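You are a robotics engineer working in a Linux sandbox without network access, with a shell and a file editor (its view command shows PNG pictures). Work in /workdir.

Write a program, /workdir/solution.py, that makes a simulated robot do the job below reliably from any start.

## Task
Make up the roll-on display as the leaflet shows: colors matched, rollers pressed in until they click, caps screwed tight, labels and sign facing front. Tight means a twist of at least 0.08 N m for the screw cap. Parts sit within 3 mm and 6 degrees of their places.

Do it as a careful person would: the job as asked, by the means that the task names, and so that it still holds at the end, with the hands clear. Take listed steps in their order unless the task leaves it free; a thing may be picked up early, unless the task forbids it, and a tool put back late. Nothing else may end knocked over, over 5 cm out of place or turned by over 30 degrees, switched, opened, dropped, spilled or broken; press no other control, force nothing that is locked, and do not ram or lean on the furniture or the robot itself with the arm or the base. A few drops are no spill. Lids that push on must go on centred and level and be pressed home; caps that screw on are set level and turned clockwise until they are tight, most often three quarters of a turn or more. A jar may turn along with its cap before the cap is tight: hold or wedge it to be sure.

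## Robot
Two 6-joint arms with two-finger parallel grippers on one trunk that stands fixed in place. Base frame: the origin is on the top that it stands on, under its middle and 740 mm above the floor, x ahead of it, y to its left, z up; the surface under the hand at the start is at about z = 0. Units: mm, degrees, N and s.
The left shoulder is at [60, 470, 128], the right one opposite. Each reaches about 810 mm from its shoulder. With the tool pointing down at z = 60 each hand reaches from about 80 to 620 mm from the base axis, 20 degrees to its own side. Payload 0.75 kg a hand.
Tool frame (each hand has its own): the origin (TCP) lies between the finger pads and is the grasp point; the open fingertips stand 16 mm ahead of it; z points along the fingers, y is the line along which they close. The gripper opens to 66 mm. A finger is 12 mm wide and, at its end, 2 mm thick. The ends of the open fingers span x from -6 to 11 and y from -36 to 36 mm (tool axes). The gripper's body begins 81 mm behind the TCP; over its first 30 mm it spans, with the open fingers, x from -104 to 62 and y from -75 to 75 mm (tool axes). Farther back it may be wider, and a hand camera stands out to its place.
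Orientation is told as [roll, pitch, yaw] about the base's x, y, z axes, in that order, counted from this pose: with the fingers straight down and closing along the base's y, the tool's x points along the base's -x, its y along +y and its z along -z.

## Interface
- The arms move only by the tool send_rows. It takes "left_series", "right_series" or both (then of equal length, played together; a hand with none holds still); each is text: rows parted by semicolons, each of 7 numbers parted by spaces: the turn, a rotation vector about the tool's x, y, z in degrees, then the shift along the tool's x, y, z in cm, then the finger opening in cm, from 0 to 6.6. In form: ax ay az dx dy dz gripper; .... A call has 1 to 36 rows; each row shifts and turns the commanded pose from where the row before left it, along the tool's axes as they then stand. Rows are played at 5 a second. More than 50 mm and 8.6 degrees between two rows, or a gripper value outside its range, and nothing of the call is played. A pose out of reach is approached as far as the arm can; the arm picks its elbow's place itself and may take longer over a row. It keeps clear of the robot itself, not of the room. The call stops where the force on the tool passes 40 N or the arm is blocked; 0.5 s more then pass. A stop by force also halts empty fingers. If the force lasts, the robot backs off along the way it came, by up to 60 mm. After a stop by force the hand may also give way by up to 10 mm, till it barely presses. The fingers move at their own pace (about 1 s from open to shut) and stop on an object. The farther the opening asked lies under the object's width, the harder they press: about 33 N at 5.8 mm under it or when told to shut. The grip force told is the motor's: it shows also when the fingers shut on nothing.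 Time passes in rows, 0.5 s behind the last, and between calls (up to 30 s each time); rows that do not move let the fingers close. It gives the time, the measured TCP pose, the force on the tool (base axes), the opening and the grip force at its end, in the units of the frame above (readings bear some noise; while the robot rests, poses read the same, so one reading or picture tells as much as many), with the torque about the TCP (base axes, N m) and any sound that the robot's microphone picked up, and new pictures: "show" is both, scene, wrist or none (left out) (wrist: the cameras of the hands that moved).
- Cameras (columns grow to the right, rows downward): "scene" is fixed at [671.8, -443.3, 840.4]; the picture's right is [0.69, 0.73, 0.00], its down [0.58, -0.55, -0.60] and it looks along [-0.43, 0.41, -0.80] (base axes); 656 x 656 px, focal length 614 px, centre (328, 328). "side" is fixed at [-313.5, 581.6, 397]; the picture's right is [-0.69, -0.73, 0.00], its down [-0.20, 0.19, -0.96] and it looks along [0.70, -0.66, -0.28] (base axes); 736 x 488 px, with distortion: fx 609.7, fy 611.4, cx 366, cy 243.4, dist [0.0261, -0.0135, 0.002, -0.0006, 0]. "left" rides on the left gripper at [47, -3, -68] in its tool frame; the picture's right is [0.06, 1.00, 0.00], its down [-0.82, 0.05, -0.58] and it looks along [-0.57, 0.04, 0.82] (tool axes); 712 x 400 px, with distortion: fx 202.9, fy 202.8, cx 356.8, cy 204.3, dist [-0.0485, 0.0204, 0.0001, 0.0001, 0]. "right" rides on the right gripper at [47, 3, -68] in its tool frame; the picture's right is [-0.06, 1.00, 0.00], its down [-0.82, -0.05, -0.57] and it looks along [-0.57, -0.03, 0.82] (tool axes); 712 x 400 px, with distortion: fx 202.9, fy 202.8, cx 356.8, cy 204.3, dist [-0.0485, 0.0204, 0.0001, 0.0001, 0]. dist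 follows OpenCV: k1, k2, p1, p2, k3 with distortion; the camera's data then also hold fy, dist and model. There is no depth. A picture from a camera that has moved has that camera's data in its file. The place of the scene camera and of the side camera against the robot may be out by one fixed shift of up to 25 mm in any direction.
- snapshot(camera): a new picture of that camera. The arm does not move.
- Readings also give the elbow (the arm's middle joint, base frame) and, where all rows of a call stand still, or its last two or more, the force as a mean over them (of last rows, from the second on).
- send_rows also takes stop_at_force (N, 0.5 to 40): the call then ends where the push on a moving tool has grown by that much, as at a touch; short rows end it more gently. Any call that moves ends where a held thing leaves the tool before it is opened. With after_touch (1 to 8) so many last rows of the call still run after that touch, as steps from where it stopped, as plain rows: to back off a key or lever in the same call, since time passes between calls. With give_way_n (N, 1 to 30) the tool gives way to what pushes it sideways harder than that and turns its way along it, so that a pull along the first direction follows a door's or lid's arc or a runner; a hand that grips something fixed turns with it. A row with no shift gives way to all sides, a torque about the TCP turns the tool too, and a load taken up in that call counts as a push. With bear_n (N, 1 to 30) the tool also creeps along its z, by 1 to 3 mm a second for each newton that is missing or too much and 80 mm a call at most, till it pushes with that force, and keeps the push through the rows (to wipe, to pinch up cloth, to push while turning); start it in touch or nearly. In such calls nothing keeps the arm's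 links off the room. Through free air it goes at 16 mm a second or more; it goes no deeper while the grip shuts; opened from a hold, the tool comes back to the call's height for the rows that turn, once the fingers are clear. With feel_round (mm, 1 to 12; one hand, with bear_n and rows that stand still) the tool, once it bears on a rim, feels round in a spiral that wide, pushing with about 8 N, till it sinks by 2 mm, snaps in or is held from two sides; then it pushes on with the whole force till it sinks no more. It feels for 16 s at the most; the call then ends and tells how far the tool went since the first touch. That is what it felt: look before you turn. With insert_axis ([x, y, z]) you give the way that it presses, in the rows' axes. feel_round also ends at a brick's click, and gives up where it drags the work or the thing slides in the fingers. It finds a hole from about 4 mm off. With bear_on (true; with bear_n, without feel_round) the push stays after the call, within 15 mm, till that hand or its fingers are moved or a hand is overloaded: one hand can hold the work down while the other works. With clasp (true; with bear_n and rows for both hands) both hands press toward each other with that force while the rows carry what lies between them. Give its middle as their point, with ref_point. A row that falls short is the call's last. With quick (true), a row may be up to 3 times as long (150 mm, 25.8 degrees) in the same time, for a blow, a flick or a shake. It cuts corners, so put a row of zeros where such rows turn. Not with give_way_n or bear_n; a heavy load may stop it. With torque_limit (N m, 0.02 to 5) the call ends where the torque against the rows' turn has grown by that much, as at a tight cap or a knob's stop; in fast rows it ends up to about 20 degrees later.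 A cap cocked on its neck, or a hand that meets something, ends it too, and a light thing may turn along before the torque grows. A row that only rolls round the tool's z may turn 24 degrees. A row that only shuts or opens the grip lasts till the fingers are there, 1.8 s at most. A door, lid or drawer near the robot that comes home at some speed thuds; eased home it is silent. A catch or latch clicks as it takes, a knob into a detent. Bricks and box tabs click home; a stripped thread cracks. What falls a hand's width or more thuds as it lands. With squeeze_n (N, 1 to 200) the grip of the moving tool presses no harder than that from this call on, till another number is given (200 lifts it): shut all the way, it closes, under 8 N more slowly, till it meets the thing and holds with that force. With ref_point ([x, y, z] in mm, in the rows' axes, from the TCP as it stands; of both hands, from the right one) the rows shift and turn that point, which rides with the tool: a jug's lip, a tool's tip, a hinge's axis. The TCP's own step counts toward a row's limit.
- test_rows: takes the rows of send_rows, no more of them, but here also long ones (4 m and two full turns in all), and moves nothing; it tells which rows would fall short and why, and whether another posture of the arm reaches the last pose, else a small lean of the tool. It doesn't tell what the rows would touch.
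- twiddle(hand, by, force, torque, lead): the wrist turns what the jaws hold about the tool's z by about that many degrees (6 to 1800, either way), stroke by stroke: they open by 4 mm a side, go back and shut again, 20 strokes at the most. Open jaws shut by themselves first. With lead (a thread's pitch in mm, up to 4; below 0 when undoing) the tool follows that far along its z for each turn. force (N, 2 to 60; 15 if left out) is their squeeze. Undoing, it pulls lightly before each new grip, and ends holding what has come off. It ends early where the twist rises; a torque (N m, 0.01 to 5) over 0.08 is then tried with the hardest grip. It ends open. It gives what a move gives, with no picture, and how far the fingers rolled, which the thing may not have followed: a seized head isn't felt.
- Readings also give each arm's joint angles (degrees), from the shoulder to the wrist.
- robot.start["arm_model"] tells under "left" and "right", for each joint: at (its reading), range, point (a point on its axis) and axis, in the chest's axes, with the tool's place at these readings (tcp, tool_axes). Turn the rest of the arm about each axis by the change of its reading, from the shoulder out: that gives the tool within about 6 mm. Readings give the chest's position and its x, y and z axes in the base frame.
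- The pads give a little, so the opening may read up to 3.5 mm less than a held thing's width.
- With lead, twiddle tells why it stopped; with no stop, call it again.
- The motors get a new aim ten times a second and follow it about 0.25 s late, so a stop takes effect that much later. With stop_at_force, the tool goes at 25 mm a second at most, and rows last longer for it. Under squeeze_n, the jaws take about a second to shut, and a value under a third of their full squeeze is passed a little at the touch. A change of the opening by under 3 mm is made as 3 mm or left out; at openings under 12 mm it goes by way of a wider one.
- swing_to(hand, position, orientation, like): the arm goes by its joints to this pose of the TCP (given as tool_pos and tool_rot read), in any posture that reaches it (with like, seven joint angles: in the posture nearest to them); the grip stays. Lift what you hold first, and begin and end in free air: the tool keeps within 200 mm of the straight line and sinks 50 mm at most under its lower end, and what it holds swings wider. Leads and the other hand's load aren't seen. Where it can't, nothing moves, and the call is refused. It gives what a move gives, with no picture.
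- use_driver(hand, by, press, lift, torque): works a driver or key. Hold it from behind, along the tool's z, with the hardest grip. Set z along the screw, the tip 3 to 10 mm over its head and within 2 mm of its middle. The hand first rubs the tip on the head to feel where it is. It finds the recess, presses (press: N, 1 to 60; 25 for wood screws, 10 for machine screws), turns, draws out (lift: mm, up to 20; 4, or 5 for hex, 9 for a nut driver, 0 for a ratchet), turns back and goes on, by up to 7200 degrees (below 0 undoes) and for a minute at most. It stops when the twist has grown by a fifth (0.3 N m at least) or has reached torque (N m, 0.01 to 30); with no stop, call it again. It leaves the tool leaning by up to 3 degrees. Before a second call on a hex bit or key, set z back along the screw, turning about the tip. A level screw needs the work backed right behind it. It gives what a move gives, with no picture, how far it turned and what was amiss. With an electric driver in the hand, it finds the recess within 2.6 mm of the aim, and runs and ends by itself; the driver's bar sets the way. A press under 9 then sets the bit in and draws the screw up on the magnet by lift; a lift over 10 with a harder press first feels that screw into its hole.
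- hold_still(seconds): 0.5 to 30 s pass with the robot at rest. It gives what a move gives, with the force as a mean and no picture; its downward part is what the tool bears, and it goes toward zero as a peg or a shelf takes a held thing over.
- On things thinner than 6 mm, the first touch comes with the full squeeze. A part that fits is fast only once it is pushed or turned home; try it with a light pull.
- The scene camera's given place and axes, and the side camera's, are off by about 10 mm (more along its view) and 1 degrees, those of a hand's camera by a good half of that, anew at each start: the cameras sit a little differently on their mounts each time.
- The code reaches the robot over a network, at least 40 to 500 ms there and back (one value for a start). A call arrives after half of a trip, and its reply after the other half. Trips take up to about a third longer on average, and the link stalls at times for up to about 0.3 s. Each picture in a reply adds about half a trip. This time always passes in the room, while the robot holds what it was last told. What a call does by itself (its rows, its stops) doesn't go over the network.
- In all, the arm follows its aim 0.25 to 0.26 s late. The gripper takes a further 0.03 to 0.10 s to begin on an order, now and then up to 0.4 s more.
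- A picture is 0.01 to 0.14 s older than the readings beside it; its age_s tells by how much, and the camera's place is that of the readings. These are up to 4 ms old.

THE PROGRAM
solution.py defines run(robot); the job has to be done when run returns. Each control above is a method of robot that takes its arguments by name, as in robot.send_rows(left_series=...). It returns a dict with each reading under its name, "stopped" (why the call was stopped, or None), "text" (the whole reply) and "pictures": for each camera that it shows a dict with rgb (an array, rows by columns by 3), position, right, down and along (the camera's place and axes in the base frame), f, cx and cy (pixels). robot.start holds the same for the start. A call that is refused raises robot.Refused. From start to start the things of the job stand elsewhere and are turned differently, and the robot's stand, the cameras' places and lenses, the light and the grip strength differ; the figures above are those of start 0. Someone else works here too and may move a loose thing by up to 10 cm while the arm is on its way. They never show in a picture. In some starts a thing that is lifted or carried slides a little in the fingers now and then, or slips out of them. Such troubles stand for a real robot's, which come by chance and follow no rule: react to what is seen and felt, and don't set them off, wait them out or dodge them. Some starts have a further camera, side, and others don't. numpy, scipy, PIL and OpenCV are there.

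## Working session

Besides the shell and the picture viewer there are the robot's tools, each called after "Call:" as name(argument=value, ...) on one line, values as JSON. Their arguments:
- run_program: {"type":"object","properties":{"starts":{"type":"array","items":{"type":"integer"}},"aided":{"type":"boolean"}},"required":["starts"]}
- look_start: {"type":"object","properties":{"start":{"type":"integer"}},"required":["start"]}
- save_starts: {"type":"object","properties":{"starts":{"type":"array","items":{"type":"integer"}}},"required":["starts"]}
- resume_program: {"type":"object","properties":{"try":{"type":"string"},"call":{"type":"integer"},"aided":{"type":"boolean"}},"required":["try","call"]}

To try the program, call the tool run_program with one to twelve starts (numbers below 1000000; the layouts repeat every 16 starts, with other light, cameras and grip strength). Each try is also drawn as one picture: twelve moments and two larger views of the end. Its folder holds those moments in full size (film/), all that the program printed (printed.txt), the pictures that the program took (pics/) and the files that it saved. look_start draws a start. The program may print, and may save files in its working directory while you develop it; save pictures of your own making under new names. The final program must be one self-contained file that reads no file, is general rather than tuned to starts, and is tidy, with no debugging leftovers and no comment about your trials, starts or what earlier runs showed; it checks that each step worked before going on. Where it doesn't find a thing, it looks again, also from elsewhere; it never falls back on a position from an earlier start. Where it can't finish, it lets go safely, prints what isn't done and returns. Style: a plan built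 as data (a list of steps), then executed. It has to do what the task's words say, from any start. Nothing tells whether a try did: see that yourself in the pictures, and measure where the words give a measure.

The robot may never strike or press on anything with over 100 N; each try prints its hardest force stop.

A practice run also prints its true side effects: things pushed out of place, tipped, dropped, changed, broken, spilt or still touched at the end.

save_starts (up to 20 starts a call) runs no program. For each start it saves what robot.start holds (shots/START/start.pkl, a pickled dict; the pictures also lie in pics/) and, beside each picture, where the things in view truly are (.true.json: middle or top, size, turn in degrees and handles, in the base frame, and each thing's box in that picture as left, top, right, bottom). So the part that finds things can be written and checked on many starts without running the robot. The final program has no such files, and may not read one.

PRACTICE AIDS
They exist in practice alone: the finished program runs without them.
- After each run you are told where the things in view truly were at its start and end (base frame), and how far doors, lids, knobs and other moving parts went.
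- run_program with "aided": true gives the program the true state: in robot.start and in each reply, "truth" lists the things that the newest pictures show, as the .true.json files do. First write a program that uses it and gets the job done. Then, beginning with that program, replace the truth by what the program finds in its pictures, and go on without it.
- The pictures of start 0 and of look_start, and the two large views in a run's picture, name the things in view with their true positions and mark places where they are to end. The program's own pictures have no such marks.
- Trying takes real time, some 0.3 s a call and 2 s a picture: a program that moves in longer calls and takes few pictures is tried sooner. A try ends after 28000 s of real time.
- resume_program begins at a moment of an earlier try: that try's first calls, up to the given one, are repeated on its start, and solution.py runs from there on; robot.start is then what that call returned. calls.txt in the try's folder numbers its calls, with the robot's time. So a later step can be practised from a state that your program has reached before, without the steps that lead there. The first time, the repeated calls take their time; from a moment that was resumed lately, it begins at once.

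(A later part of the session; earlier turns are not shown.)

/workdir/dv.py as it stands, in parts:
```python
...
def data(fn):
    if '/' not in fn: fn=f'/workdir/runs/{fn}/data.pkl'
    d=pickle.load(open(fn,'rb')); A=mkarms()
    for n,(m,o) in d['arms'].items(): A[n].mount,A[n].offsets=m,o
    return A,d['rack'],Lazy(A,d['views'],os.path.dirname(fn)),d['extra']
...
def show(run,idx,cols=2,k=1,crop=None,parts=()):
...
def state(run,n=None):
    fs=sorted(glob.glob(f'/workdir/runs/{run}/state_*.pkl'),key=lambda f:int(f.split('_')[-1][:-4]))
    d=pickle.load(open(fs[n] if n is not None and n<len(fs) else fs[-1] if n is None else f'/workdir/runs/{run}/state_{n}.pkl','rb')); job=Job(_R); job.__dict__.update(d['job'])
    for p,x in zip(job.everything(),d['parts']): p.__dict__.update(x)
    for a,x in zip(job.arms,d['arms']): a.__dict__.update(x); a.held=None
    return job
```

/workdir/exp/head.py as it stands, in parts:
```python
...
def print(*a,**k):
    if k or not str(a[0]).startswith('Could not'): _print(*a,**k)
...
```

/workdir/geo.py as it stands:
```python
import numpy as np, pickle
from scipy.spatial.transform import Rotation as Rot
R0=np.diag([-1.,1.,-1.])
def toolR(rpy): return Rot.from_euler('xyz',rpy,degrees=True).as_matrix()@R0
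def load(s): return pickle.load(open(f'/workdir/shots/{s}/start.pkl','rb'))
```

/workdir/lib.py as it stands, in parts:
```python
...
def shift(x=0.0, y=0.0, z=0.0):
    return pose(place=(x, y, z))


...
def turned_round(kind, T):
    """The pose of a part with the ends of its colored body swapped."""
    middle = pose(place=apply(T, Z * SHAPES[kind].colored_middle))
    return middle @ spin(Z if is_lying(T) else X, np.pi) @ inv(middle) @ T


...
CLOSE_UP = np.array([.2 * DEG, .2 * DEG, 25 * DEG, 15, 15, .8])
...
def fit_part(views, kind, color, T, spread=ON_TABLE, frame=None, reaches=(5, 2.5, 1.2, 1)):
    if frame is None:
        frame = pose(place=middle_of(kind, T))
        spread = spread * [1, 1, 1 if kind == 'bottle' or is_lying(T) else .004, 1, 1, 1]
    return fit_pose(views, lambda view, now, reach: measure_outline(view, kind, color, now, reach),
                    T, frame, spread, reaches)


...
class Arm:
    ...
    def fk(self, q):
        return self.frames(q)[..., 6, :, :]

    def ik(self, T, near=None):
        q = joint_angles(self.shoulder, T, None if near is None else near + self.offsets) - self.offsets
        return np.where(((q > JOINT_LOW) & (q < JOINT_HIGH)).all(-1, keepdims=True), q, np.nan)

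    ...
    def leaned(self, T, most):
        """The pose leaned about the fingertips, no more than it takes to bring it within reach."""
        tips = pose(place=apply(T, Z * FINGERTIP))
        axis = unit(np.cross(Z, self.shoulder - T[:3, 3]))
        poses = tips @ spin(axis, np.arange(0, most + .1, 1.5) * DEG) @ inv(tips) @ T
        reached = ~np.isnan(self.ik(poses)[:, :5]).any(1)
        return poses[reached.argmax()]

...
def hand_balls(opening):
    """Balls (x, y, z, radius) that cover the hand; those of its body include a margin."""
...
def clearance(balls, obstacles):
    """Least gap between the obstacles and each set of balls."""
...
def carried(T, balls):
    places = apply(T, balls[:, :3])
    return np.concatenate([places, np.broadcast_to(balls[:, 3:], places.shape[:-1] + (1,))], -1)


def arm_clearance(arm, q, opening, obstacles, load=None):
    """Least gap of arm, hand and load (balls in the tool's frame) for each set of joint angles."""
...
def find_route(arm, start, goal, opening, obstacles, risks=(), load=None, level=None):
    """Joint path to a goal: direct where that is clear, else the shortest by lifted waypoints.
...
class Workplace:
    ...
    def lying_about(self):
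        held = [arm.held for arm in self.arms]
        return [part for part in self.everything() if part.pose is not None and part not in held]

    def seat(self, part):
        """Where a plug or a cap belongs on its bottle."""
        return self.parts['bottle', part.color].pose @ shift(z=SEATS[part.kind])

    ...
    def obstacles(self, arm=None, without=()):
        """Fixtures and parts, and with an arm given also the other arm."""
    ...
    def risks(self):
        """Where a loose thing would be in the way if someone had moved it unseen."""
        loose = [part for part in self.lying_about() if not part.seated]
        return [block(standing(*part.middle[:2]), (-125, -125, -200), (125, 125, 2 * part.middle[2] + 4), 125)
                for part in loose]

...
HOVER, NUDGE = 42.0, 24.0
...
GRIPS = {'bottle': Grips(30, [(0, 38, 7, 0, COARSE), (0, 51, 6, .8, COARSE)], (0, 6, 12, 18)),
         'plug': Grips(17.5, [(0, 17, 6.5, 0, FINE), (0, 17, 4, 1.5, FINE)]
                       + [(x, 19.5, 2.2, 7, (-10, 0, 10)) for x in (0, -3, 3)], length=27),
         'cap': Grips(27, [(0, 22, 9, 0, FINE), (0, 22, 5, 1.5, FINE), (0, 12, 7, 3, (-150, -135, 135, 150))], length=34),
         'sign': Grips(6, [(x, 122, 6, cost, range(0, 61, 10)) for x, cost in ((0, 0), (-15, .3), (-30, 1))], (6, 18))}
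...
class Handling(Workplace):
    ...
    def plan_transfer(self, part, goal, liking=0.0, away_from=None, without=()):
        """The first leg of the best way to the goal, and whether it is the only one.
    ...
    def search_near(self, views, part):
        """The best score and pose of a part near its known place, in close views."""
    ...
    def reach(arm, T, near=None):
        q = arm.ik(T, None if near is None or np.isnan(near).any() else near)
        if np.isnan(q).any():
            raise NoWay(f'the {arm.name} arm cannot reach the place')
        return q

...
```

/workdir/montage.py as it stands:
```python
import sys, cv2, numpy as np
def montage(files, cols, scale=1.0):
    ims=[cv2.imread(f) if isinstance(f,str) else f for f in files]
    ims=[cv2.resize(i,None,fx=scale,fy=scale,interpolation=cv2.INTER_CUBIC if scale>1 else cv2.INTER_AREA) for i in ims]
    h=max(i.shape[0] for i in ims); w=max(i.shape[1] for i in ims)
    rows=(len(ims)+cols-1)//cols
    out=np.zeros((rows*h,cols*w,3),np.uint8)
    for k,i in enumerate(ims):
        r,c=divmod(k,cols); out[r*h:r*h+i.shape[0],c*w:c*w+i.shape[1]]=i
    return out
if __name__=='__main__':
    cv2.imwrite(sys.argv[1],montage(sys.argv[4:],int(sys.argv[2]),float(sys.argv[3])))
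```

View /workdir/v/m1.png

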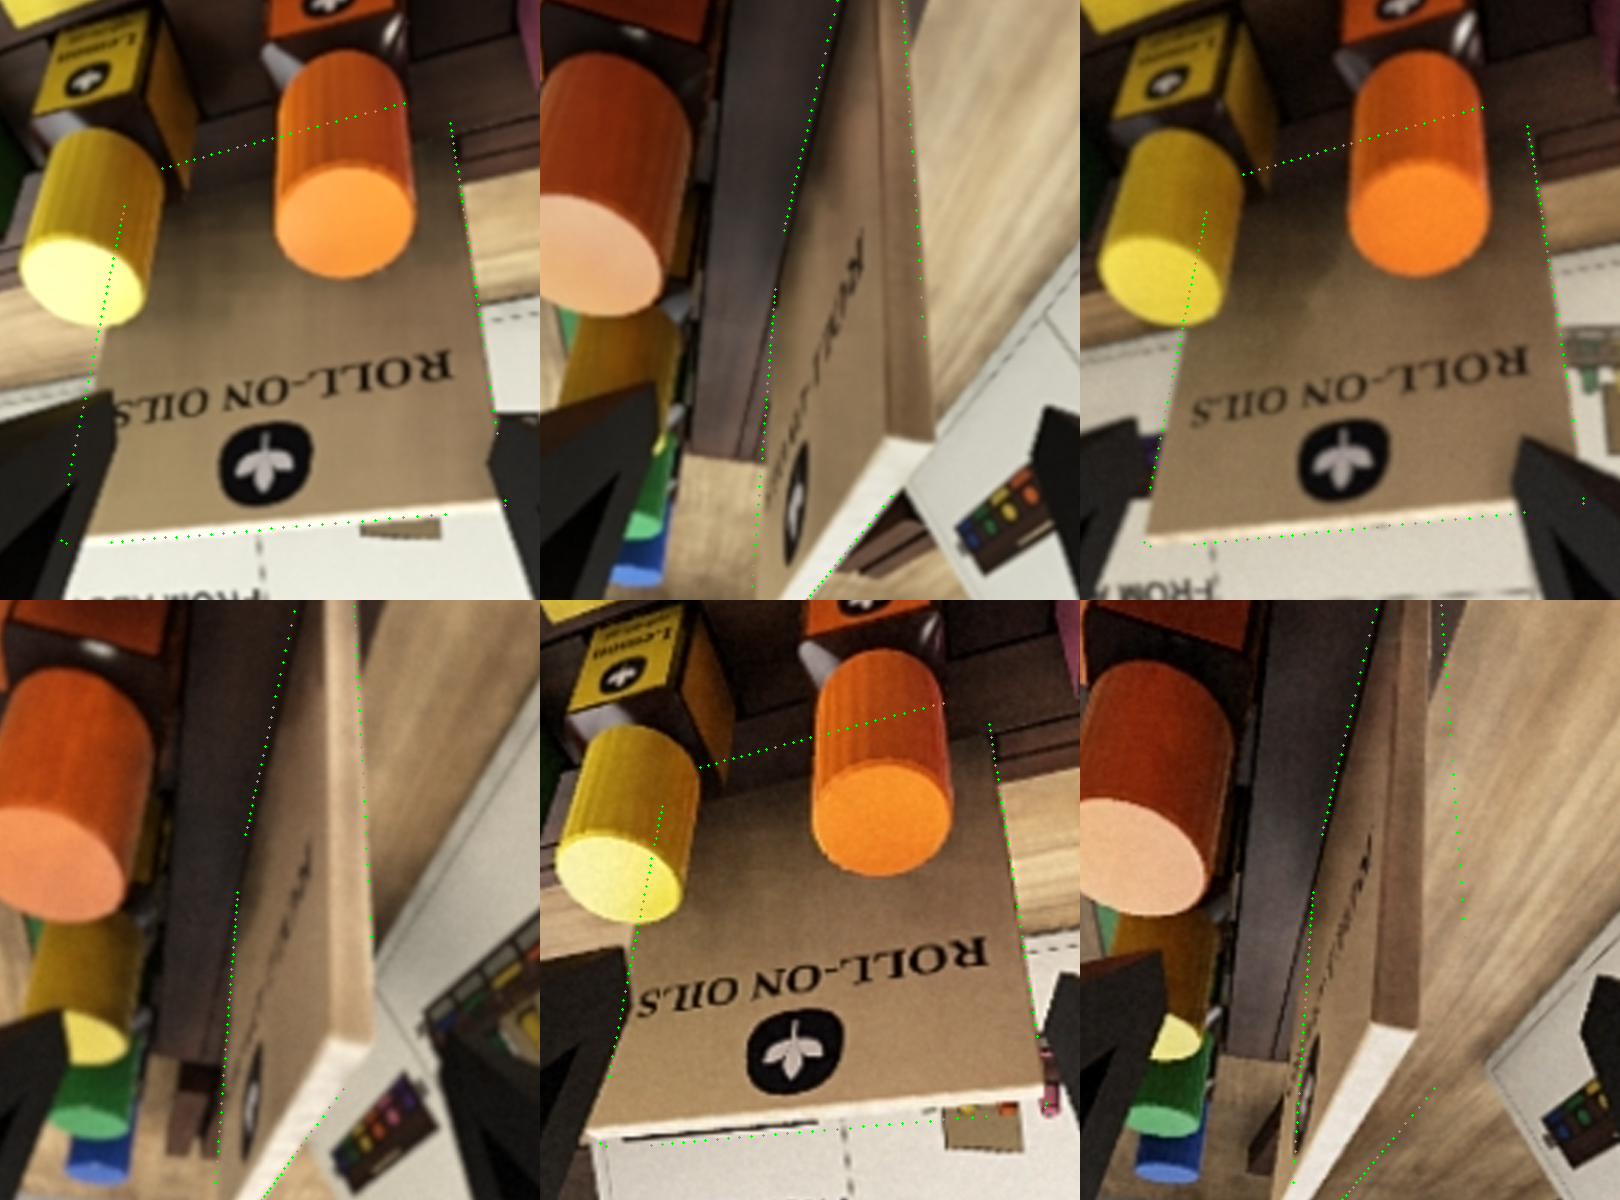

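```bash
cd /workdir; grep -h -B2 "left the tool" runs/03*/out.txt runs/02*/out.txt | grep -v '^--' | cut -c1-90 | paste - - - | cut -c1-250; echo; grep -h "SLID" runs/033*/out.txt | wc -l; echo; grep -n -B14 -A10 '! 643' runs/033_start13/out.txt | cut -c1-220; sed -n '636,650p' runs/033_start13/log.txt
```

```text
  at [0.3 0.2 0. ] [ 0.6 -0.  -0.3] 46.78221161832772	  shut 29.1 32.4	   ! 198 send_rows {'stopped in row 7 (left hand)': 'the held thing left the tool; the com
TROUBLE stand the orange bottle in its pocket | the left arm was stopped: stopped in row 7	  at [-0.1  0.2 -0.1] [-0.2  0.8  0.1] 47.20444094984987	  shut 29.0 28.7
   ! 345 send_rows {'stopped in row 8 (left hand)': 'the held thing left the tool; the com	TROUBLE stand the juniper bottle in its pocket | the left arm was stopped: stopped in row 	  at [ 0.  -0.1 -0.1] [-0.2  0.9 -0.1] 136.57181020297855
  shut 4.9 29.1	   ! 1207 send_rows {'stopped in row 1 (right hand)': 'the held thing left the tool; the c	   pic 27 call 585
80 -0.03 -0.05 [-0.5  4.9  0.8] 103.8 [349.0, 50.0, 92.0] -11.0 -90.0 49.0	   ! 587 send_rows {'stopped in row 1 (left hand)': 'the held thing left the tool; the com	  held 0.84 44 0
  in hand [ 0.1 -0.1 -0.7] [-0.4 -0.2  0.1] 25.2	   ! 1361 send_rows {'stops so far': '2, the hardest at 48 N', 'stopped in row 11 (right h	TROUBLE the right arm was stopped: stopped in row 11 (right hand): the held thing left the

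39

585-  at [-0.1 -0.   0.1] [0.  0.  0.8] 107.22495843865818
586-   ! 631 send_rows {'heard': 'snap'} None
587-press 0 24 -1.2 [-3.  -1.5 24.7] snap
588-   pic 140 call 638
589-  refit juniper bottle 30 0.88
590-  refit juniper plug 28 0.87
591-gap juniper plug [ 0.2 -0.3  0.  -0.  -0.   0.2] bottle [ 0.1 -0.5  0.2  2.3  0.  -1.5] elev 31
592-===== press in the juniper roller call 638 wall 743
593-   pic 141 call 640
594-locate lavender cap 1 [(np.float64(0.93), array([ 477.1, -315.8,   12.9]), np.True_), (np.float64(0.92), array([ 477.3, -315.8,   12.9]), np.True_)]
595-end -0.46
596-   pic 142 call 642
597-end -1.42
598-plan lavender cap right direct 6.94 grip 31 tilts [50, -40] [409.7  67.3  72. ]
599:   ! 643 send_rows {'stopped in row 26 (right hand)': 'the force on the tool passed its limit at 40 N (the readings are from after the stop); the commanded pose is now the measured one'} stopped in row 26 (right hand
600-TROUBLE screw on the lavender cap | the right arm was stopped: stopped in row 26 (right hand): the force on the tool passed its limit at 40 N (the readings are from after the stop); the commanded pose is now the meas
601-   pic 143 call 648
602-locate rose cap 1 [(np.float64(0.89), array([ 236.2, -420.7,   15.1]), np.False_), (np.float64(0.88), array([ 235.5, -421.3,   16.3]), np.False_)]
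603-end 2.94
604-plan rose cap right direct 1.85 grip 9 tilts [-20, -20] [409.7   9.3  72. ]
605-   pic 144 call 651
606-  refit rose cap 48 0.92
607-  hover [ 0.2 -0.   0. ] [-0.5 -0.2 -0.9]
608-   pic 145 call 653
609-  refit rose cap 60 0.9
636 send_rows right 1002.7 rows 4 [408.8, -227.6, 144.4] [-3.3, 1.7, 34.9] F [0.8, 0.4, -2.7] o 37.2 0.0
637 send_rows right 1006.2 rows 14 [385.6, -218.2, 137.0] [-9.1, -47.3, 9.7] F [1.9, 3.2, -0.1] o 66.0 0.1
638 send_rows right 1007.0 rows 1 [385.9, -218.4, 137.0] [-9.3, -47.7, 9.9] F [1.9, 2.9, 0.7] o 66.0 0.0
639 send_rows right 1011.0 rows 16 [480.2, -342.8, 111.3] [-2.8, 0.6, -74.5] F [-2.6, -0.3, -0.4] o 66.0 0.1
640 send_rows right 1011.7 rows 1 [480.4, -342.4, 111.1] [-2.9, 0.9, -74.6] F [-3.3, -1.3, -0.7] o 66.0 0.1
641 send_rows right 1016.7 rows 20 [411.8, -355.5, 138.3] [-2.4, -26.1, 47.3] F [0.9, 0.0, 0.9] o 66.0 0.0
642 send_rows right 1017.5 rows 1 [411.8, -355.6, 138.0] [-2.4, -26.1, 47.3] F [-0.3, 0.4, 0.9] o 66.0 0.1
643 send_rows right 1029.9 rows 26 [479.9, -307.5, 120.6] [-43.2, -43.7, 85.7] F [-0.9, -0.4, 3.9] o 66.0 0.0
644 hold_still right 1031.0 rows 1 [480.1, -307.5, 120.9] [-43.1, -43.8, 85.6] F [0.1, -0.6, 3.0] o 66.0 0.0
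645 hold_still right 1032.1 rows 1 [480.2, -307.9, 120.8] [-42.7, -44.1, 84.9] F [-0.4, -0.4, -0.2] o 66.0 0.0
646 swing_to right 1032.9 rows 1 [481.0, -308.6, 121.1] [-42.9, -44.2, 84.8] F [-0.3, 0.0, 0.3] o 66.0 0.0
647 send_rows right 1036.7 rows 16 [218.7, -430.7, 115.6] [0.4, -8.7, 65.9] F [2.5, 0.6, 0.8] o 66.0 0.0
648 send_rows right 1037.5 rows 1 [217.7, -430.4, 115.3] [0.6, -8.8, 65.9] F [2.4, 0.3, 0.7] o 66.0 0.1
649 send_rows right 1040.8 rows 9 [235.9, -428.5, 71.7] [-2.3, 22.9, 20.3] F [-2.9, -1.4, -1.1] o 66.0 0.0
650 send_rows right 1041.8 rows 1 [236.0, -427.8, 71.7] [-2.5, 23.3, 20.3] F [-3.0, 0.0, -1.0] o 47.1 0.1
```

```bash
cd /workdir; sed -n '/^class View/,/^def edge_points/p' src/20_view.py; sed -n '/^def fit_pose/,/^def search_part/p' src/30_parts.py | head -70
```

```text
class View:
    """A hand camera's picture, with the joint readings and the finger opening at its time."""

    def __init__(self, arm, picture):
        self.arm, self.q, self.opening = arm, arm.q.copy(), arm.opening
        self.rgb = np.ascontiguousarray(picture['rgb'], np.uint8)
        self.size = np.array(self.rgb.shape[1::-1])
        self.focal = np.array([picture['f'], picture.get('fy', picture['f'])])
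        self.centre = np.array([picture['cx'], picture['cy']]) - .5
        self.distortion = np.array(picture.get('dist', np.zeros(5)), float)
        self.linear, self.raw_classes = LINEAR[self.rgb], color_classes(self.rgb)
        self.update()

    def update(self):
        self.tool = self.arm.fk(self.q)
        self.camera = self.tool @ self.arm.mount
        self.eye = self.camera[:3, 3]
        self.classes = np.where(self.finger_mask(), HIDDEN, self.raw_classes).astype(np.int16)

    def hide(self, corners, color=None):
        """Count everything, or one color, as unseen within the outline of some points."""
        if ((corners - self.eye) @ self.camera[:3, 2]).min() > 15:
            mask = np.zeros(self.classes.shape, np.uint8)
            cv2.fillConvexPoly(mask, cv2.convexHull(np.int32(np.clip(self.project(corners), -3000, 3000))), 1)
            self.classes[(mask > 0) & ((self.classes == color) | (color is None))] = HIDDEN

    def recolored(self, mask, color):
        other = copy.copy(self)
        other.classes = np.where(mask & (self.classes != HIDDEN), color, self.classes).astype(np.int16)
        return other

    def by_hue(self, color):
        """A copy in which a color also counts where it is dull with shade or washed out by light."""
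        hue, saturation, value = channels(self.rgb)[3:]
        return self.recolored(np.any([((hue - low) % 360 < high - low) & (saturation > dullest) & (value > darkest)
                                      for low, high, dullest, darkest in HUES[color]], 0), color)

    def shaded(self, point, color):
        """A copy in which all that is dark against the surroundings of a point counts as a color."""
        value = self.rgb.max(-1)
        around = self.project(point) + level_grid(*[np.arange(-60, 61, 4)] * 2, 0).reshape(-1, 3)[:, :2]
        return self.recolored(value < .55 * np.percentile(self.sample(value, around), 88), color)

    def distort(self, m):
        k1, k2, p1, p2, k3 = self.distortion
        x, y = m[..., 0], m[..., 1]
        r2 = np.minimum(x * x + y * y, 9)
        gain = 1 + r2 * (k1 + r2 * (k2 + r2 * k3))
        return np.stack([x * gain + 2 * p1 * x * y + p2 * (r2 + 2 * x * x),
                         y * gain + p1 * (r2 + 2 * y * y) + 2 * p2 * x * y], -1)

    def project(self, points, camera=None):
        camera = self.camera if camera is None else camera
        local = (points - camera[:3, 3]) @ camera[:3, :3]
        slope = np.clip(local[..., :2] / np.maximum(local[..., 2:], 1e-3), -20, 20)
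        return self.distort(slope) * self.focal + self.centre

    def rays(self, pixels):
        seen = (np.asarray(pixels, float) - self.centre) / self.focal
        m = seen.copy()
        for _ in range(15):
            m += .6 * (seen - self.distort(m))
        return np.concatenate([m, np.ones_like(m[..., :1])], -1) @ self.camera[:3, :3].T

    def on_plane(self, pixels, height):
        rays = self.rays(pixels)
        return self.eye + rays * ((height - self.eye[2]) / np.minimum(rays[..., 2:], -1e-3))

    def finger_mask(self):
        mask = np.zeros(self.rgb.shape[:2], np.uint8)
        for outline, side in itertools.product(FINGER_OUTLINES, (1, -1)):
            points = (np.array(outline) + Y * self.opening / 2) * [1, side, 1]
            pairs = np.linspace(points[:, None], points[None], 6).reshape(-1, 3)
            pixels = np.clip(self.project(pairs, self.arm.mount), -3000, 3000)
            cv2.fillConvexPoly(mask, cv2.convexHull(np.int32(np.round(pixels))), 1)
        return cv2.dilate(mask, np.ones((5, 5), np.uint8))

    def inside(self, pixels, margin=4):
        return ((pixels > margin) & (pixels < self.size - 1 - margin)).all(-1)

    def sample(self, image, pixels, method=cv2.INTER_LINEAR):
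        grid = np.float32(pixels).reshape(len(pixels), -1, 2)
        values = cv2.remap(image, grid, None, method, borderMode=cv2.BORDER_REPLICATE)
        return values.reshape(pixels.shape[:-1] + image.shape[2:])

    def colors_at(self, pixels):
        return self.sample(self.rgb, pixels).astype(float)

    def classes_at(self, pixels):
        return np.where(self.inside(pixels, 1), self.sample(self.classes, pixels, cv2.INTER_NEAREST), HIDDEN)

    def classes_of(self, points):
        ahead = (points - self.eye) @ self.camera[:3, 2] > 20
        return np.where(ahead, self.classes_at(self.project(points)), HIDDEN)

    def normals(self, points, along, outward, camera=None):
        """Pixels of edge points, their outward normals, and how wide a mm outward shows."""
        pixels = self.project(points, camera)
        normals = unit(self.project(points + along, camera) - pixels)[:, ::-1] * [-1, 1]
        width = dot(self.project(points + outward, camera) - pixels, normals)
        return pixels, normals * np.where(width < 0, -1, 1)[:, None], np.abs(width)

    def find_edges(self, pixels, normals, reach, sign=None):
        """Strongest step along each normal, in linear light.

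        sign +1 asks for brighter outside and -1 for darker; without it, for the inner color's end.
        """
        steps = np.arange(-reach - 1, reach + 1.01, .5)
        profile = self.sample(self.linear, pixels[:, None] + normals[:, None] * steps[:, None],
                              cv2.INTER_CUBIC)
        change, steps = profile[:, 4:] - profile[:, :-4], steps[2:-2]
        if sign is None:
            inner, outer = profile[:, 1], profile[:, -1]
            share = dot(inner, outer) / (dot(outer, outer) + .06 * dot(inner, inner) + 1e-6)
            strength = np.maximum(-dot(change, unit(inner - outer * share[:, None])[:, None]), 0)
        else:
            strength = norm(change) * (change.sum(-1) * np.reshape(sign, (-1, 1)) >= 0)
        best = np.clip((strength * (1 - .3 * (steps / reach) ** 2)).argmax(1), 1, len(steps) - 2)
        a, b, c = (strength[np.arange(len(pixels)), best + k] for k in (-1, 0, 1))
        offset = steps[best] + .5 * np.clip(.5 * (a - c) / np.minimum(a - 2 * b + c, -1e-6), -1, 1)
        return pixels + normals * offset[:, None], b * ((b >= a) & (b >= c))


def edge_points(edges):
def fit_pose(views, measure, T, frame, spread, reaches=(5, 2.5, 1.2, 1)):
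    """Move a pose about a frame, within a spread, till its edges lie on those that are measured.

    All edges may show a little too far out or in. Gives the pose and the number of edge points
    that agree with it.
    """
    def moved(v):
        return frame @ exp6(v) @ inv(frame) @ T

    change, count, spread = np.zeros(7), 0, np.r_[spread, .25]
    for reach in reaches:
        seen = [(view, *measure(view, moved(change), reach)) for view in views]
        if sum(len(s[1]) for s in seen) < 8:
            return T, 0

        def misfit(v):
            now = moved(v)
            return np.concatenate([(dot(view.project(apply(now, points)) - found, normals) + v[6]) / .6
                                   for view, points, found, normals in seen] + [np.repeat(v / spread / 3, 9)])

        change, errors, _ = solve(misfit, change, np.r_[POSE_SCALE, 1], 1, 2)
        count = (np.abs(errors[:-63]) < 2).sum()
    return moved(change), count


def fit_part(views, kind, color, T, spread=ON_TABLE, frame=None, reaches=(5, 2.5, 1.2, 1)):
    if frame is None:
        frame = pose(place=middle_of(kind, T))
        spread = spread * [1, 1, 1 if kind == 'bottle' or is_lying(T) else .004, 1, 1, 1]
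    return fit_pose(views, lambda view, now, reach: measure_outline(view, kind, color, now, reach),
                    T, frame, spread, reaches)


def best_views(views, kind, color, T, count):
    scores = [np.prod(np.power(overlap(view, kind, color, T), (1, .5))) for view in views]
    return [views[i] for i in np.argsort(scores)[::-1][:count] if scores[i] > 0]


def color_blobs(view, color):
    mask = cv2.morphologyEx(np.uint8(view.classes == color), cv2.MORPH_CLOSE, np.ones((3, 3), np.uint8))
    _, _, stats, middles = cv2.connectedComponentsWithStats(mask)
    return [(middle, area) for middle, area in zip(middles[1:], stats[1:, 4]) if area >= 20]


def open_views(views, kind, T, ground):
    """The views in which the ground doesn't hide a part."""
    point = apply(T, Z * (SHAPES[kind].colored_middle + 8 * (not is_lying(T))))
    eyes = np.array([view.eye for view in views])
    rays = point + unit(eyes - point)[:, None] * np.arange(3, 60, 3.0)[:, None]
    return [view for view, free in zip(views, (ground(rays) < rays[..., 2]).all(1)) if free]


def guess_poses(views, kind, color, ground, allowed):
    """Rough poses at rest (score, pose, lying, floor) for the blobs of a color, the best first."""
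    shape, guesses = SHAPES[kind], []
    for view in views:
        for (pixel, area), lying, floor in itertools.product(color_blobs(view, color), (False, True), FLOORS):
            place = view.on_plane(pixel, floor + (shape.radius if lying else shape.colored_middle))
            if kind == 'bottle':
                place += unit((place - view.eye) * [1, 1, 0]) * (-8 if lying else 12)
            if norm(place - view.eye) < 560 and ground(place) == floor and allowed(place):
                T = resting(kind, *place[:2], np.arctan2(*(place - view.eye)[1::-1]), lying, floor)
                score, pixels = overlap(view, kind, color, T)
                if score > .15 and .3 < area / pixels < 2.5:
                    guesses.append((np.sqrt(area) * score, T, lying, floor))
    rough = []
    for _, T, lying, floor in sorted(guesses, key=lambda g: -g[0]):
        if not any(lying == way and norm(T[:3, 3] - other[:3, 3]) < 9 for _, other, way, _ in rough):
            rough.append((agreement(open_views(views, kind, T, ground), kind, color, T), T, lying, floor))
    return sorted(rough, key=lambda g: -g[0])
```

```bash
cd /workdir; cat > t9.py <<'E'
from dv import *
job=state('033_start13',638); A,rack,V,extra=data('033_start13')
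print('rack',job.rack[:3,3],'leaflet',job.leaflet[:3,3],'holder',job.holder[:3,3],np.degrees(np.arctan2(job.holder[1,0],job.holder[0,0])))
arm=job.arms[1]; v=V[142]; arm.q=v.q; arm.opening=arm.grip=66
part=job.parts['cap',0]; print(part.middle)
for p in job.lying_about():
    if not p.seated: print(p.name,p.middle)
show('033_start13',[141,142,143,144],2,1)
E
timeout 100 python3 t9.py; ls runs/033_start13/ | grep -v '^v[0-9]\|state_'; sed -n '641,644p' runs/033_start13/calls.txt | cut -c1-1800
```

```text
rack [409.67 -77.66   0.  ] leaflet [573.66 -93.73   0.  ] holder [ 498.45 -417.29    0.07] 13.86227438513392
[ 477.57 -315.89   14.98]
lavender cap [ 477.57 -315.89   14.98]
rose cap [ 236.16 -421.05   15.88]
orange cap [ 204.69 -328.51   13.67]
lemon cap [ 418.61 -420.44   14.97]
mint cap [ 266.95 -298.35   16.25]
juniper cap [ 306.9  -388.03   17.79]
sign [ 498.3  -417.25   76.07]
calls.txt
data.pkl
film
film.png
log.txt
out.txt
pics
printed.txt
solution.py
641 1016.7 s send_rows
642 1017.5 s send_rows
643 1029.9 s send_rows
644 1031.0 s hold_still
```

View /workdir/v/m1.png

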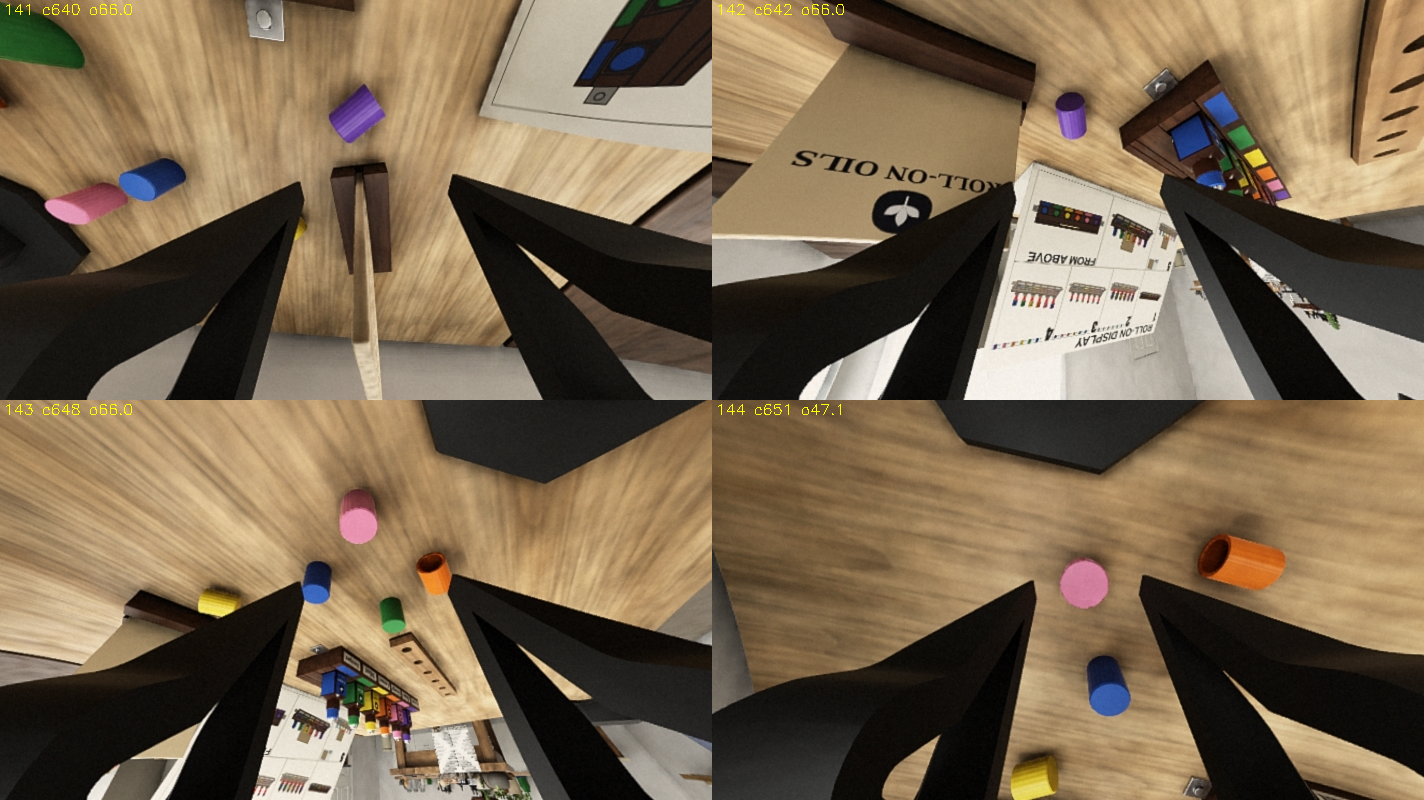

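```bash
cd /workdir; cat > t9.py <<'E'
from dv import *
job=state('033_start13',638); A,rack,V,extra=data('033_start13')
arm=job.arms[1]; v=V[142]; arm.q=v.q; arm.opening=arm.grip=66
job.arms[0].q=job.arms[0].ik(job.arms[0].parked)
part=job.parts['cap',0]
T=fit_part([V[141]],'cap',0,job.search_near([V[141]],part)[1],CLOSE_UP)[0]
for T in (T,turned_round('cap',T)):
    part.pose=T
    leg,direct=job.plan_transfer(part,job.seat(part),np.abs(GRIPS['cap'].tilts)/60)
    print(leg.cost,leg.number,direct,leg.arm.name)
    if leg.number!=31: continue
    q=job.reach(arm,arm.leaned(shift(z=HOVER)@leg.source@leg.grip,12),arm.ik(leg.source@leg.grip))
    things=job.obstacles(arm); route=find_route(arm,arm.q,q,66,things,job.risks())
    pts=[arm.q]+route; path=np.vstack([np.linspace(a,b,8) for a,b in zip(pts,pts[1:])])
    for p in path:
        F=arm.fk(p); g=[clearance(carried(F,hand_balls(66)),[t]) for t in things]; k=np.argmin(g)
        b=carried(F,hand_balls(66)); j=np.argmin([clearance(x[None],[things[k]]) for x in b])
        print(F[:3,3],arm_clearance(arm,p,66,things).round(1),arm_clearance(arm,p,33.5,things).round(1),things[k][0][:3,3],hand_balls(66)[j])
E
timeout 200 python3 t9.py
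```

```text
locate lavender cap 1 [(np.float64(0.93), array([ 477.1, -315.8,   12.9]), np.True_), (np.float64(0.92), array([ 477.3, -315.8,   12.9]), np.True_)]
plan lavender cap right direct 4.51 grip 18 tilts [-20, 70] [409.73  67.34  72.  ]
4.51211474293012 18 True right
plan lavender cap right direct 6.98 grip 31 tilts [50, -40] [409.73  67.34  72.  ]
6.982028477225567 31 True right
[ 421.19 -356.18  144.89] 33.4 41.0 [ 498.3  -417.25   76.07] [ -1.9 -36.    9.    2.4]
[ 429.11 -364.3   145.47] 28.3 35.0 [ 498.3  -417.25   76.07] [ -0.7 -34.3  15.    1.3]
[ 437.2  -371.74  147.19] 22.8 29.0 [ 498.3  -417.25   76.07] [ -0.7 -34.3  15.    1.3]
[ 445.39 -378.39  149.97] 16.9 22.7 [ 498.3  -417.25   76.07] [ -0.7 -34.3  15.    1.3]
[ 453.61 -384.15  153.74] 11.0 16.1 [ 498.3  -417.25   76.07] [ -0.7 -34.3  15.    1.3]
[ 461.78 -388.95  158.41] 9.5 10.5 [ 498.3  -417.25   76.07] [ -0.7 -34.3  15.    1.3]
[ 469.82 -392.7   163.86] 11.7 10.3 [ 498.3  -417.25   76.07] [  7.2 -34.3  15.    1.3]
[ 477.64 -395.35  170.  ] 9.3 8.1 [ 498.3  -417.25   76.07] [-0.7 34.3 15.   1.3]
[ 477.64 -395.35  170.  ] 9.3 8.1 [ 498.3  -417.25   76.07] [-0.7 34.3 15.   1.3]
[ 492.52 -406.18  177.33] 1.5 8.1 [ 498.3  -417.25   76.07] [ 7.2 34.3 15.   1.3]
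[ 504.4  -405.5   185.93] 11.6 19.2 [ 498.3  -417.25   76.07] [ 7.4 36.   9.   2.4]
[ 511.32 -394.58  191.76] 19.8 27.5 [ 498.3  -417.25   76.07] [ 7.7 37.8  2.   3.5]
[ 511.61 -376.37  191.61] 23.7 28.0 [ 498.3  -417.25   76.07] [ 7.7 37.8  2.   3.5]
[ 504.24 -355.07  183.57] 33.9 27.5 [ 498.3  -417.25   76.07] [ 7.7 37.8  2.   3.5]
[ 489.04 -335.44  167.31] 30.3 22.8 [ 498.3  -417.25   76.07] [  8.1 -40.5  -8.    5.2]
[ 466.89 -322.09  144.07] 3.8 12.8 [ 498.3  -417.25   76.07] [  8.1 -40.5  -8.    5.2]
[ 466.89 -322.09  144.07] 3.8 12.8 [ 498.3  -417.25   76.07] [  8.1 -40.5  -8.    5.2]
[ 465.98 -318.37  132.13] -2.6 11.4 [ 498.3  -417.25   76.07] [  8.5 -44.  -21.    7.5]
[ 465.49 -315.72  120.67] -2.3 11.3 [ 498.3  -417.25   76.07] [  8.5 -44.  -21.    7.5]
[ 465.4  -314.26  109.5 ] -2.8 11.7 [ 498.3  -417.25   76.07] [  2.5 -47.  -36.   11. ]
[ 465.64 -314.1    98.42] -3.0 11.7 [ 498.3  -417.25   76.07] [  2.5 -47.  -36.   11. ]
[ 466.08 -315.32   87.25] -3.0 11.0 [ 498.3  -417.25   76.07] [  2.5 -47.  -36.   11. ]
[ 466.57 -317.97   75.85] -4.7 10.0 [ 498.3  -417.25   76.07] [-11. -47. -36.  11.]
[ 466.89 -322.09   64.07] -6.5 8.8 [ 498.3  -417.25   76.07] [-11. -47. -36.  11.]
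```

```bash
cd /workdir; for s in 15 4 5 6; do echo "== $s"; grep -B7 -A1 'no clear way\|falls short' runs/033_start$s/out.txt | cut -c1-170 | grep -v 'refit\|  held'; done
```

```text
== 15
  hover [-0. -0. -0.] [ 0.   0.2 -0.8]
  at [ 0.1  0.  -0.2] [-0.2  0.3  0.4] 15.607739659761023
  shut 17.4 30.4
   pic 139 call 631
  in hand [ 0.  1. -0.] [-0.3  0.  -0.1] 17.1
TROUBLE press in the lemon roller | no clear way for the left arm
   pic 140 call 633
  in hand [ 0.   0.6 -0.1] [-0.   0.   0.1] 17.1
TROUBLE in recovery no clear way for the left arm
   pic 141 call 635
  in hand [ 0.   0.5 -0.1] [-0.1 -0.   0.1] 17.1
TROUBLE in recovery no clear way for the left arm
   pic 142 call 637
  in hand [-0.   0.4  0. ] [ 0.  -0.   0.2] 17.1
TROUBLE in recovery no clear way for the left arm
   pic 143 call 640
--
  sink 6.3 [0.6 0.8 7.2] [-0.2  3.3  1.4]
  sink 3.6 [-0.   0.6  4.2] [ 0.2 -0.7  1. ]
  sink 0.9 [0.2 0.2 2.3] [-0.8  3.9  2.2]
  touch 0.40000000000000036 [0.2 0.1 2.1] [0.5 1.3 3.4]
  touch -2.0999999999999996 [0.3 0.1 2. ] [0.  0.5 2.9]
put on lemon plug 2.0
   ! 850 send_rows {'left hand out of reach, approached as far as the arm can': "row 17 (row 17: the arm can't take that pose from this posture; short by 15.0 mm and 3.0 
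TROUBLE press in the lemon roller | the left arm falls short
   pic 184 call 858
== 4
  hover [ 0.  -0.  -0.2] [0.2 0.2 0.1]
  at [ 0.1  0.  -0.1] [-0.5  0.1  1.1] 59.198739590496494
  shut 29.4 26.8
   pic 110 call 401
  in hand [ 0.1 -0.  -0.1] [-0.4 -0.  -0.1] 29.4
TROUBLE stand the rose bottle in its pocket | no clear way for the left arm
   pic 111 call 404
== 5
  hover [ 0.   0.  -0.4] [-0.3  0.  -0.7]
  at [0.1 0.1 0.6] [-0.  -0.1  2.7] 20.500951782934095
  shut 16.3 33.0
   pic 121 call 545
  SLID 0.96
  in hand [-0.   0.8  0.2] [2.6 0.  1.4] 16.3
TROUBLE press in the mint roller | no clear way for the right arm
   pic 122 call 548
== 6
  hover [-0.1 -0.   1.7] [-0.1 -1.  -1.1]
  at [-0.2 -0.2 -0. ] [ 0.7 -0.6 -0.1] 16.01158498258181
  shut 16.4 28.8
   pic 141 call 741
  in hand [-0.1 -0.4  0.3] [0.7 0.3 0.5] 16.4
TROUBLE press in the juniper roller | no clear way for the right arm
   pic 142 call 744
```

```bash
cd /workdir; for p in "15 631" "4 401" "5 545" "6 741" "15 850"; do set -- $p; echo "== $p"; awk -v n=$2 '/^plan|^=====/{l2=l1; l1=$0} $0 ~ "call "n"$" || $0 ~ "! "n" " {print l2; print l1; exit}' runs/033_start$1/out.txt | cut -c1-150; sed -n "$(($2-1)),$(($2+2))p" runs/033_start$1/log.txt | cut -c1-150; done; sed -n '/pic 142 call 637/,/pic 150/p' runs/033_start15/out.txt | cut -c1-170 | grep -v 'refit\|  held' | head -40; grep '! 850' runs/033_start15/out.txt | cut -c1-600; sed -n '1,165p' src/10_base.py | sed -n '/^JOINT_LOW/,$p'
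```

```text
== 15 631
plan lemon plug left relay 7.76 grip 0 tilts [-16, -16] [146.7  48.3  10.1]
plan lemon plug left direct 3.79 grip 18 tilts [-24, 70] [344.1 -61.4  75. ]
630 send_rows left 1088.0 rows 9 [138.3, 68.1, 55.7] [0.4, 24.0, 120.4] F [0.4, -1.1, -1.9] o 17.4 30.1
631 send_rows left 1088.7 rows 1 [138.3, 67.9, 56.1] [0.4, 24.0, 120.4] F [0.4, 0.2, -3.1] o 17.1 29.5
632 hold_still right 1094.3 rows 1 [306.0, -445.0, 271.5] [0.9, -3.2, -2.0] F [0.4, -0.1, -0.4] o 65.5 0.0
633 send_rows left 1095.1 rows 1 [138.3, 66.3, 58.5] [0.6, 24.3, 120.4] F [-0.1, -1.9, -1.9] o 17.1 29.9
== 4 401
plan orange bottle right direct 1.26 grip 3 tilts [0, 0] [299.3 -52.    8. ]
plan rose bottle left direct 4.4 grip 19 tilts [60, 60] [299.9   6.    8. ]
400 send_rows left 873.6 rows 7 [103.7, -80.7, 96.2] [-8.7, -60.4, -112.4] F [0.1, -0.5, -2.4] o 29.4 27.3
401 send_rows left 874.8 rows 1 [103.6, -81.0, 97.1] [-8.6, -60.5, -112.6] F [0.2, -0.7, -3.1] o 29.4 26.9
402 hold_still right 878.9 rows 1 [306.4, -452.4, 273.9] [-1.7, -2.4, 0.1] F [1.2, -0.3, -0.7] o 65.9 0.1
403 send_rows left 880.0 rows 1 [104.2, -81.4, 102.5] [-8.4, -60.4, -112.8] F [-0.6, 0.1, -2.6] o 29.4 27.0
== 5 545
===== press in the lemon roller call 527 wall 660
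plan mint plug right direct 4.77 grip 19 tilts [-14, 80] [ 404.1 -163.    75. ]
544 send_rows right 928.2 rows 6 [164.7, -313.6, 60.3] [16.3, 17.5, 158.3] F [1.0, -0.8, -3.1] o 16.3 32.6
545 send_rows right 929.0 rows 1 [164.7, -313.4, 60.7] [16.3, 17.5, 158.3] F [0.8, -0.3, -1.1] o 16.3 32.9
546 hold_still right 934.5 rows 1 [164.7, -312.0, 62.1] [16.0, 17.5, 158.2] F [0.7, 0.1, -3.4] o 16.3 33.2
547 hold_still right 935.6 rows 1 [164.7, -311.8, 62.3] [16.0, 17.5, 158.2] F [0.3, 1.0, -1.9] o 16.3 32.7
== 6 741
===== press in the mint roller call 729 wall 871
plan juniper plug right direct 3.55 grip 19 tilts [-14, 80] [ 352.8 -175.6   75. ]
740 send_rows right 1175.9 rows 6 [187.7, -230.8, 58.9] [-0.1, 14.1, -65.2] F [1.4, -0.8, -2.7] o 16.4 29.0
741 send_rows right 1176.8 rows 1 [187.8, -230.6, 59.4] [0.0, 14.1, -65.1] F [0.9, -0.1, -3.2] o 16.4 29.4
742 hold_still right 1181.3 rows 1 [188.5, -229.3, 61.0] [0.2, 14.2, -65.0] F [0.9, 0.5, -1.8] o 16.4 29.3
743 hold_still right 1182.4 rows 1 [188.6, -229.1, 61.3] [0.3, 14.2, -65.0] F [0.1, 0.4, -2.3] o 16.4 29.6
== 15 850
===== press in the orange roller call 802 wall 1104
plan lemon plug left direct 6.03 grip 20 tilts [-4, 90] [344.1 -61.4  75. ]
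849 send_rows left 1474.3 rows 4 [338.2, -58.0, 137.8] [-164.3, -88.5, 149.1] F [0.4, 0.5, -1.1] o 37.4 0.0
850 send_rows left 1478.8 rows 33 [462.8, 13.3, 263.6] [-41.1, -68.3, -4.9] F [2.7, -1.6, -0.6] o 37.4 0.1
851 hold_still right 1479.8 rows 1 [305.0, -446.3, 273.3] [0.8, -2.5, -1.7] F [-0.1, -0.3, -0.6] o 66.1 0.2
852 hold_still right 1480.9 rows 1 [305.0, -446.3, 273.3] [0.8, -2.5, -1.7] F [0.2, 0.3, -0.8] o 66.1 0.1
   pic 142 call 637
  in hand [-0.   0.4  0. ] [ 0.  -0.   0.2] 17.1
TROUBLE in recovery no clear way for the left arm
   pic 143 call 640
locate mint plug 1 [(np.float64(0.9), array([158.3, 263.6,   9.3]), np.True_), (np.float64(0.89), array([158.2, 263.5,   9.1]), np.True_)]
end 3.42
plan mint plug left direct 3.64 grip 19 tilts [-14, 80] [ 343.7 -119.4   75. ]
   pic 144 call 643
  hover end 2.1
  hover [ 0.  0. -2.] [-0.3 -0.1 -0.2]
   pic 145 call 646
  hover [-0.  -0.   0.5] [ 0.   0.1 -0.2]
   ! 650 send_rows {'left hand out of reach, approached as far as the arm can': "row 3 (row 3: the arm would meet the robot's body; short by 4.0 mm and 0.0 degrees)"} Non
  at [0.1 0.1 0. ] [0.5 1.  2.3] 19.81303929433963
  shut 17.7 30.2
   pic 146 call 656
  in hand [ 0.   0.4 -0.1] [ 0.2 -0.2  0.3] 17.7
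   pic 147 call 658
  in hand [ 0.  -0.1 -0.2] [-0.1  0.   0.2] 17.7
   pic 148 call 666
missed? juniper plug False
  in hand [ 0.1  0.2 -0.3] [-0.1  0.   0.2] 17.7
  neck 67 [ 0.9 -0.3 -0.4]
  sink 9.0 [ 1.4  1.6 10. ] [ 0.7 -0.6  1.6]
  sink 6.3 [0.8 1.4 8.5] [-0.7 -0.2  2.9]
  sink 3.6 [0.5 1.5 3.8] [-2.2  5.2  1.8]
  sink 0.9 [0.5 0.9 1.4] [-0.6  3.   1.9]
  touch 0.40000000000000036 [0.8 0.4 1.2] [-1.5  3.6  1.6]
  touch -2.0999999999999996 [ 0.8 -0.4  1.5] [0.2 0.9 2.1]
put on mint plug 1.5
   pic 149 call 682
  hover [-0. -0. -0.] [-1.  -0.9 -0.2]
   pic 150 call 684
   ! 850 send_rows {'left hand out of reach, approached as far as the arm can': "row 17 (row 17: the arm can't take that pose from this posture; short by 15.0 mm and 3.0 degrees)"} None
JOINT_LOW = np.array([-150, -90, 21, -165, -92, -171]) * DEG
JOINT_HIGH = np.array([150, 66, 168, 165, 120, 171]) * DEG
FINGERS_DOWN = np.diag([-1.0, 1.0, -1.0])


def link_frames(shoulder, q):
    """Frames of the six links and of the tool, for one set of joint angles or many."""
    T, frames = pose(place=shoulder), []
    for j in range(6):
        T = T @ pose(rot(q[..., j, None] * AXES[j]), LINKS[j])
        frames.append(T)
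    return np.stack(frames + [T @ shift(z=FLANGE)], -3)


def jacobian(frames):
    axes = np.einsum('jab,jb->ja', frames[:6, :3, :3], AXES)
    return np.vstack([axes.T, np.cross(axes, frames[6, :3, 3] - frames[:6, :3, 3]).T])


def joint_angles(shoulder, T, near=None):
    """Elbow-up joint angles for tool poses; NaN where the wrist is out of reach."""
    wrist = T[..., :3, 3] - WRIST * T[..., :3, 2] - shoulder
    waist, out = np.arctan2(wrist[..., 1], wrist[..., 0]), norm(wrist[..., :2])
    cosine = (dot(wrist, wrist) - UPPER_ARM ** 2 - FOREARM ** 2) / (2 * UPPER_ARM * FOREARM)
    bend = np.arccos(np.clip(cosine, -1, 1))
    lean = np.arctan2(out, wrist[..., 2]) - np.arctan2(
        FOREARM * np.sin(bend), UPPER_ARM + FOREARM * np.cos(bend))
    M = (spin(Y, -lean - bend) @ spin(Z, -waist) @ T)[..., :3, :3]
    roll = np.arctan2(M[..., 1, 2], M[..., 0, 2])
    side = np.where(np.cos(roll - (0 if near is None else near[..., 3])) < 0, -1, 1)
    q = np.stack([waist, lean - CRANK, bend + CRANK,
                  np.arctan2(side * M[..., 1, 2], side * M[..., 0, 2]),
                  side * np.arccos(np.clip(M[..., 2, 2], -1, 1)),
                  np.arctan2(side * M[..., 2, 1], -side * M[..., 2, 0])], -1)
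    if near is not None:
        q = near + wrap(q - near)
    return np.where((np.abs(cosine) <= 1)[..., None], q, np.nan)


def tool_pose(place, yaw=0.0, tilt=0.0, roll=0.0):
    """Fingers down, turned by yaw; tilt swings the fingertips away from the camera's side."""
    return pose(rot(Z * yaw) @ rot(-Y * tilt) @ rot(X * roll) @ FINGERS_DOWN, place)
```

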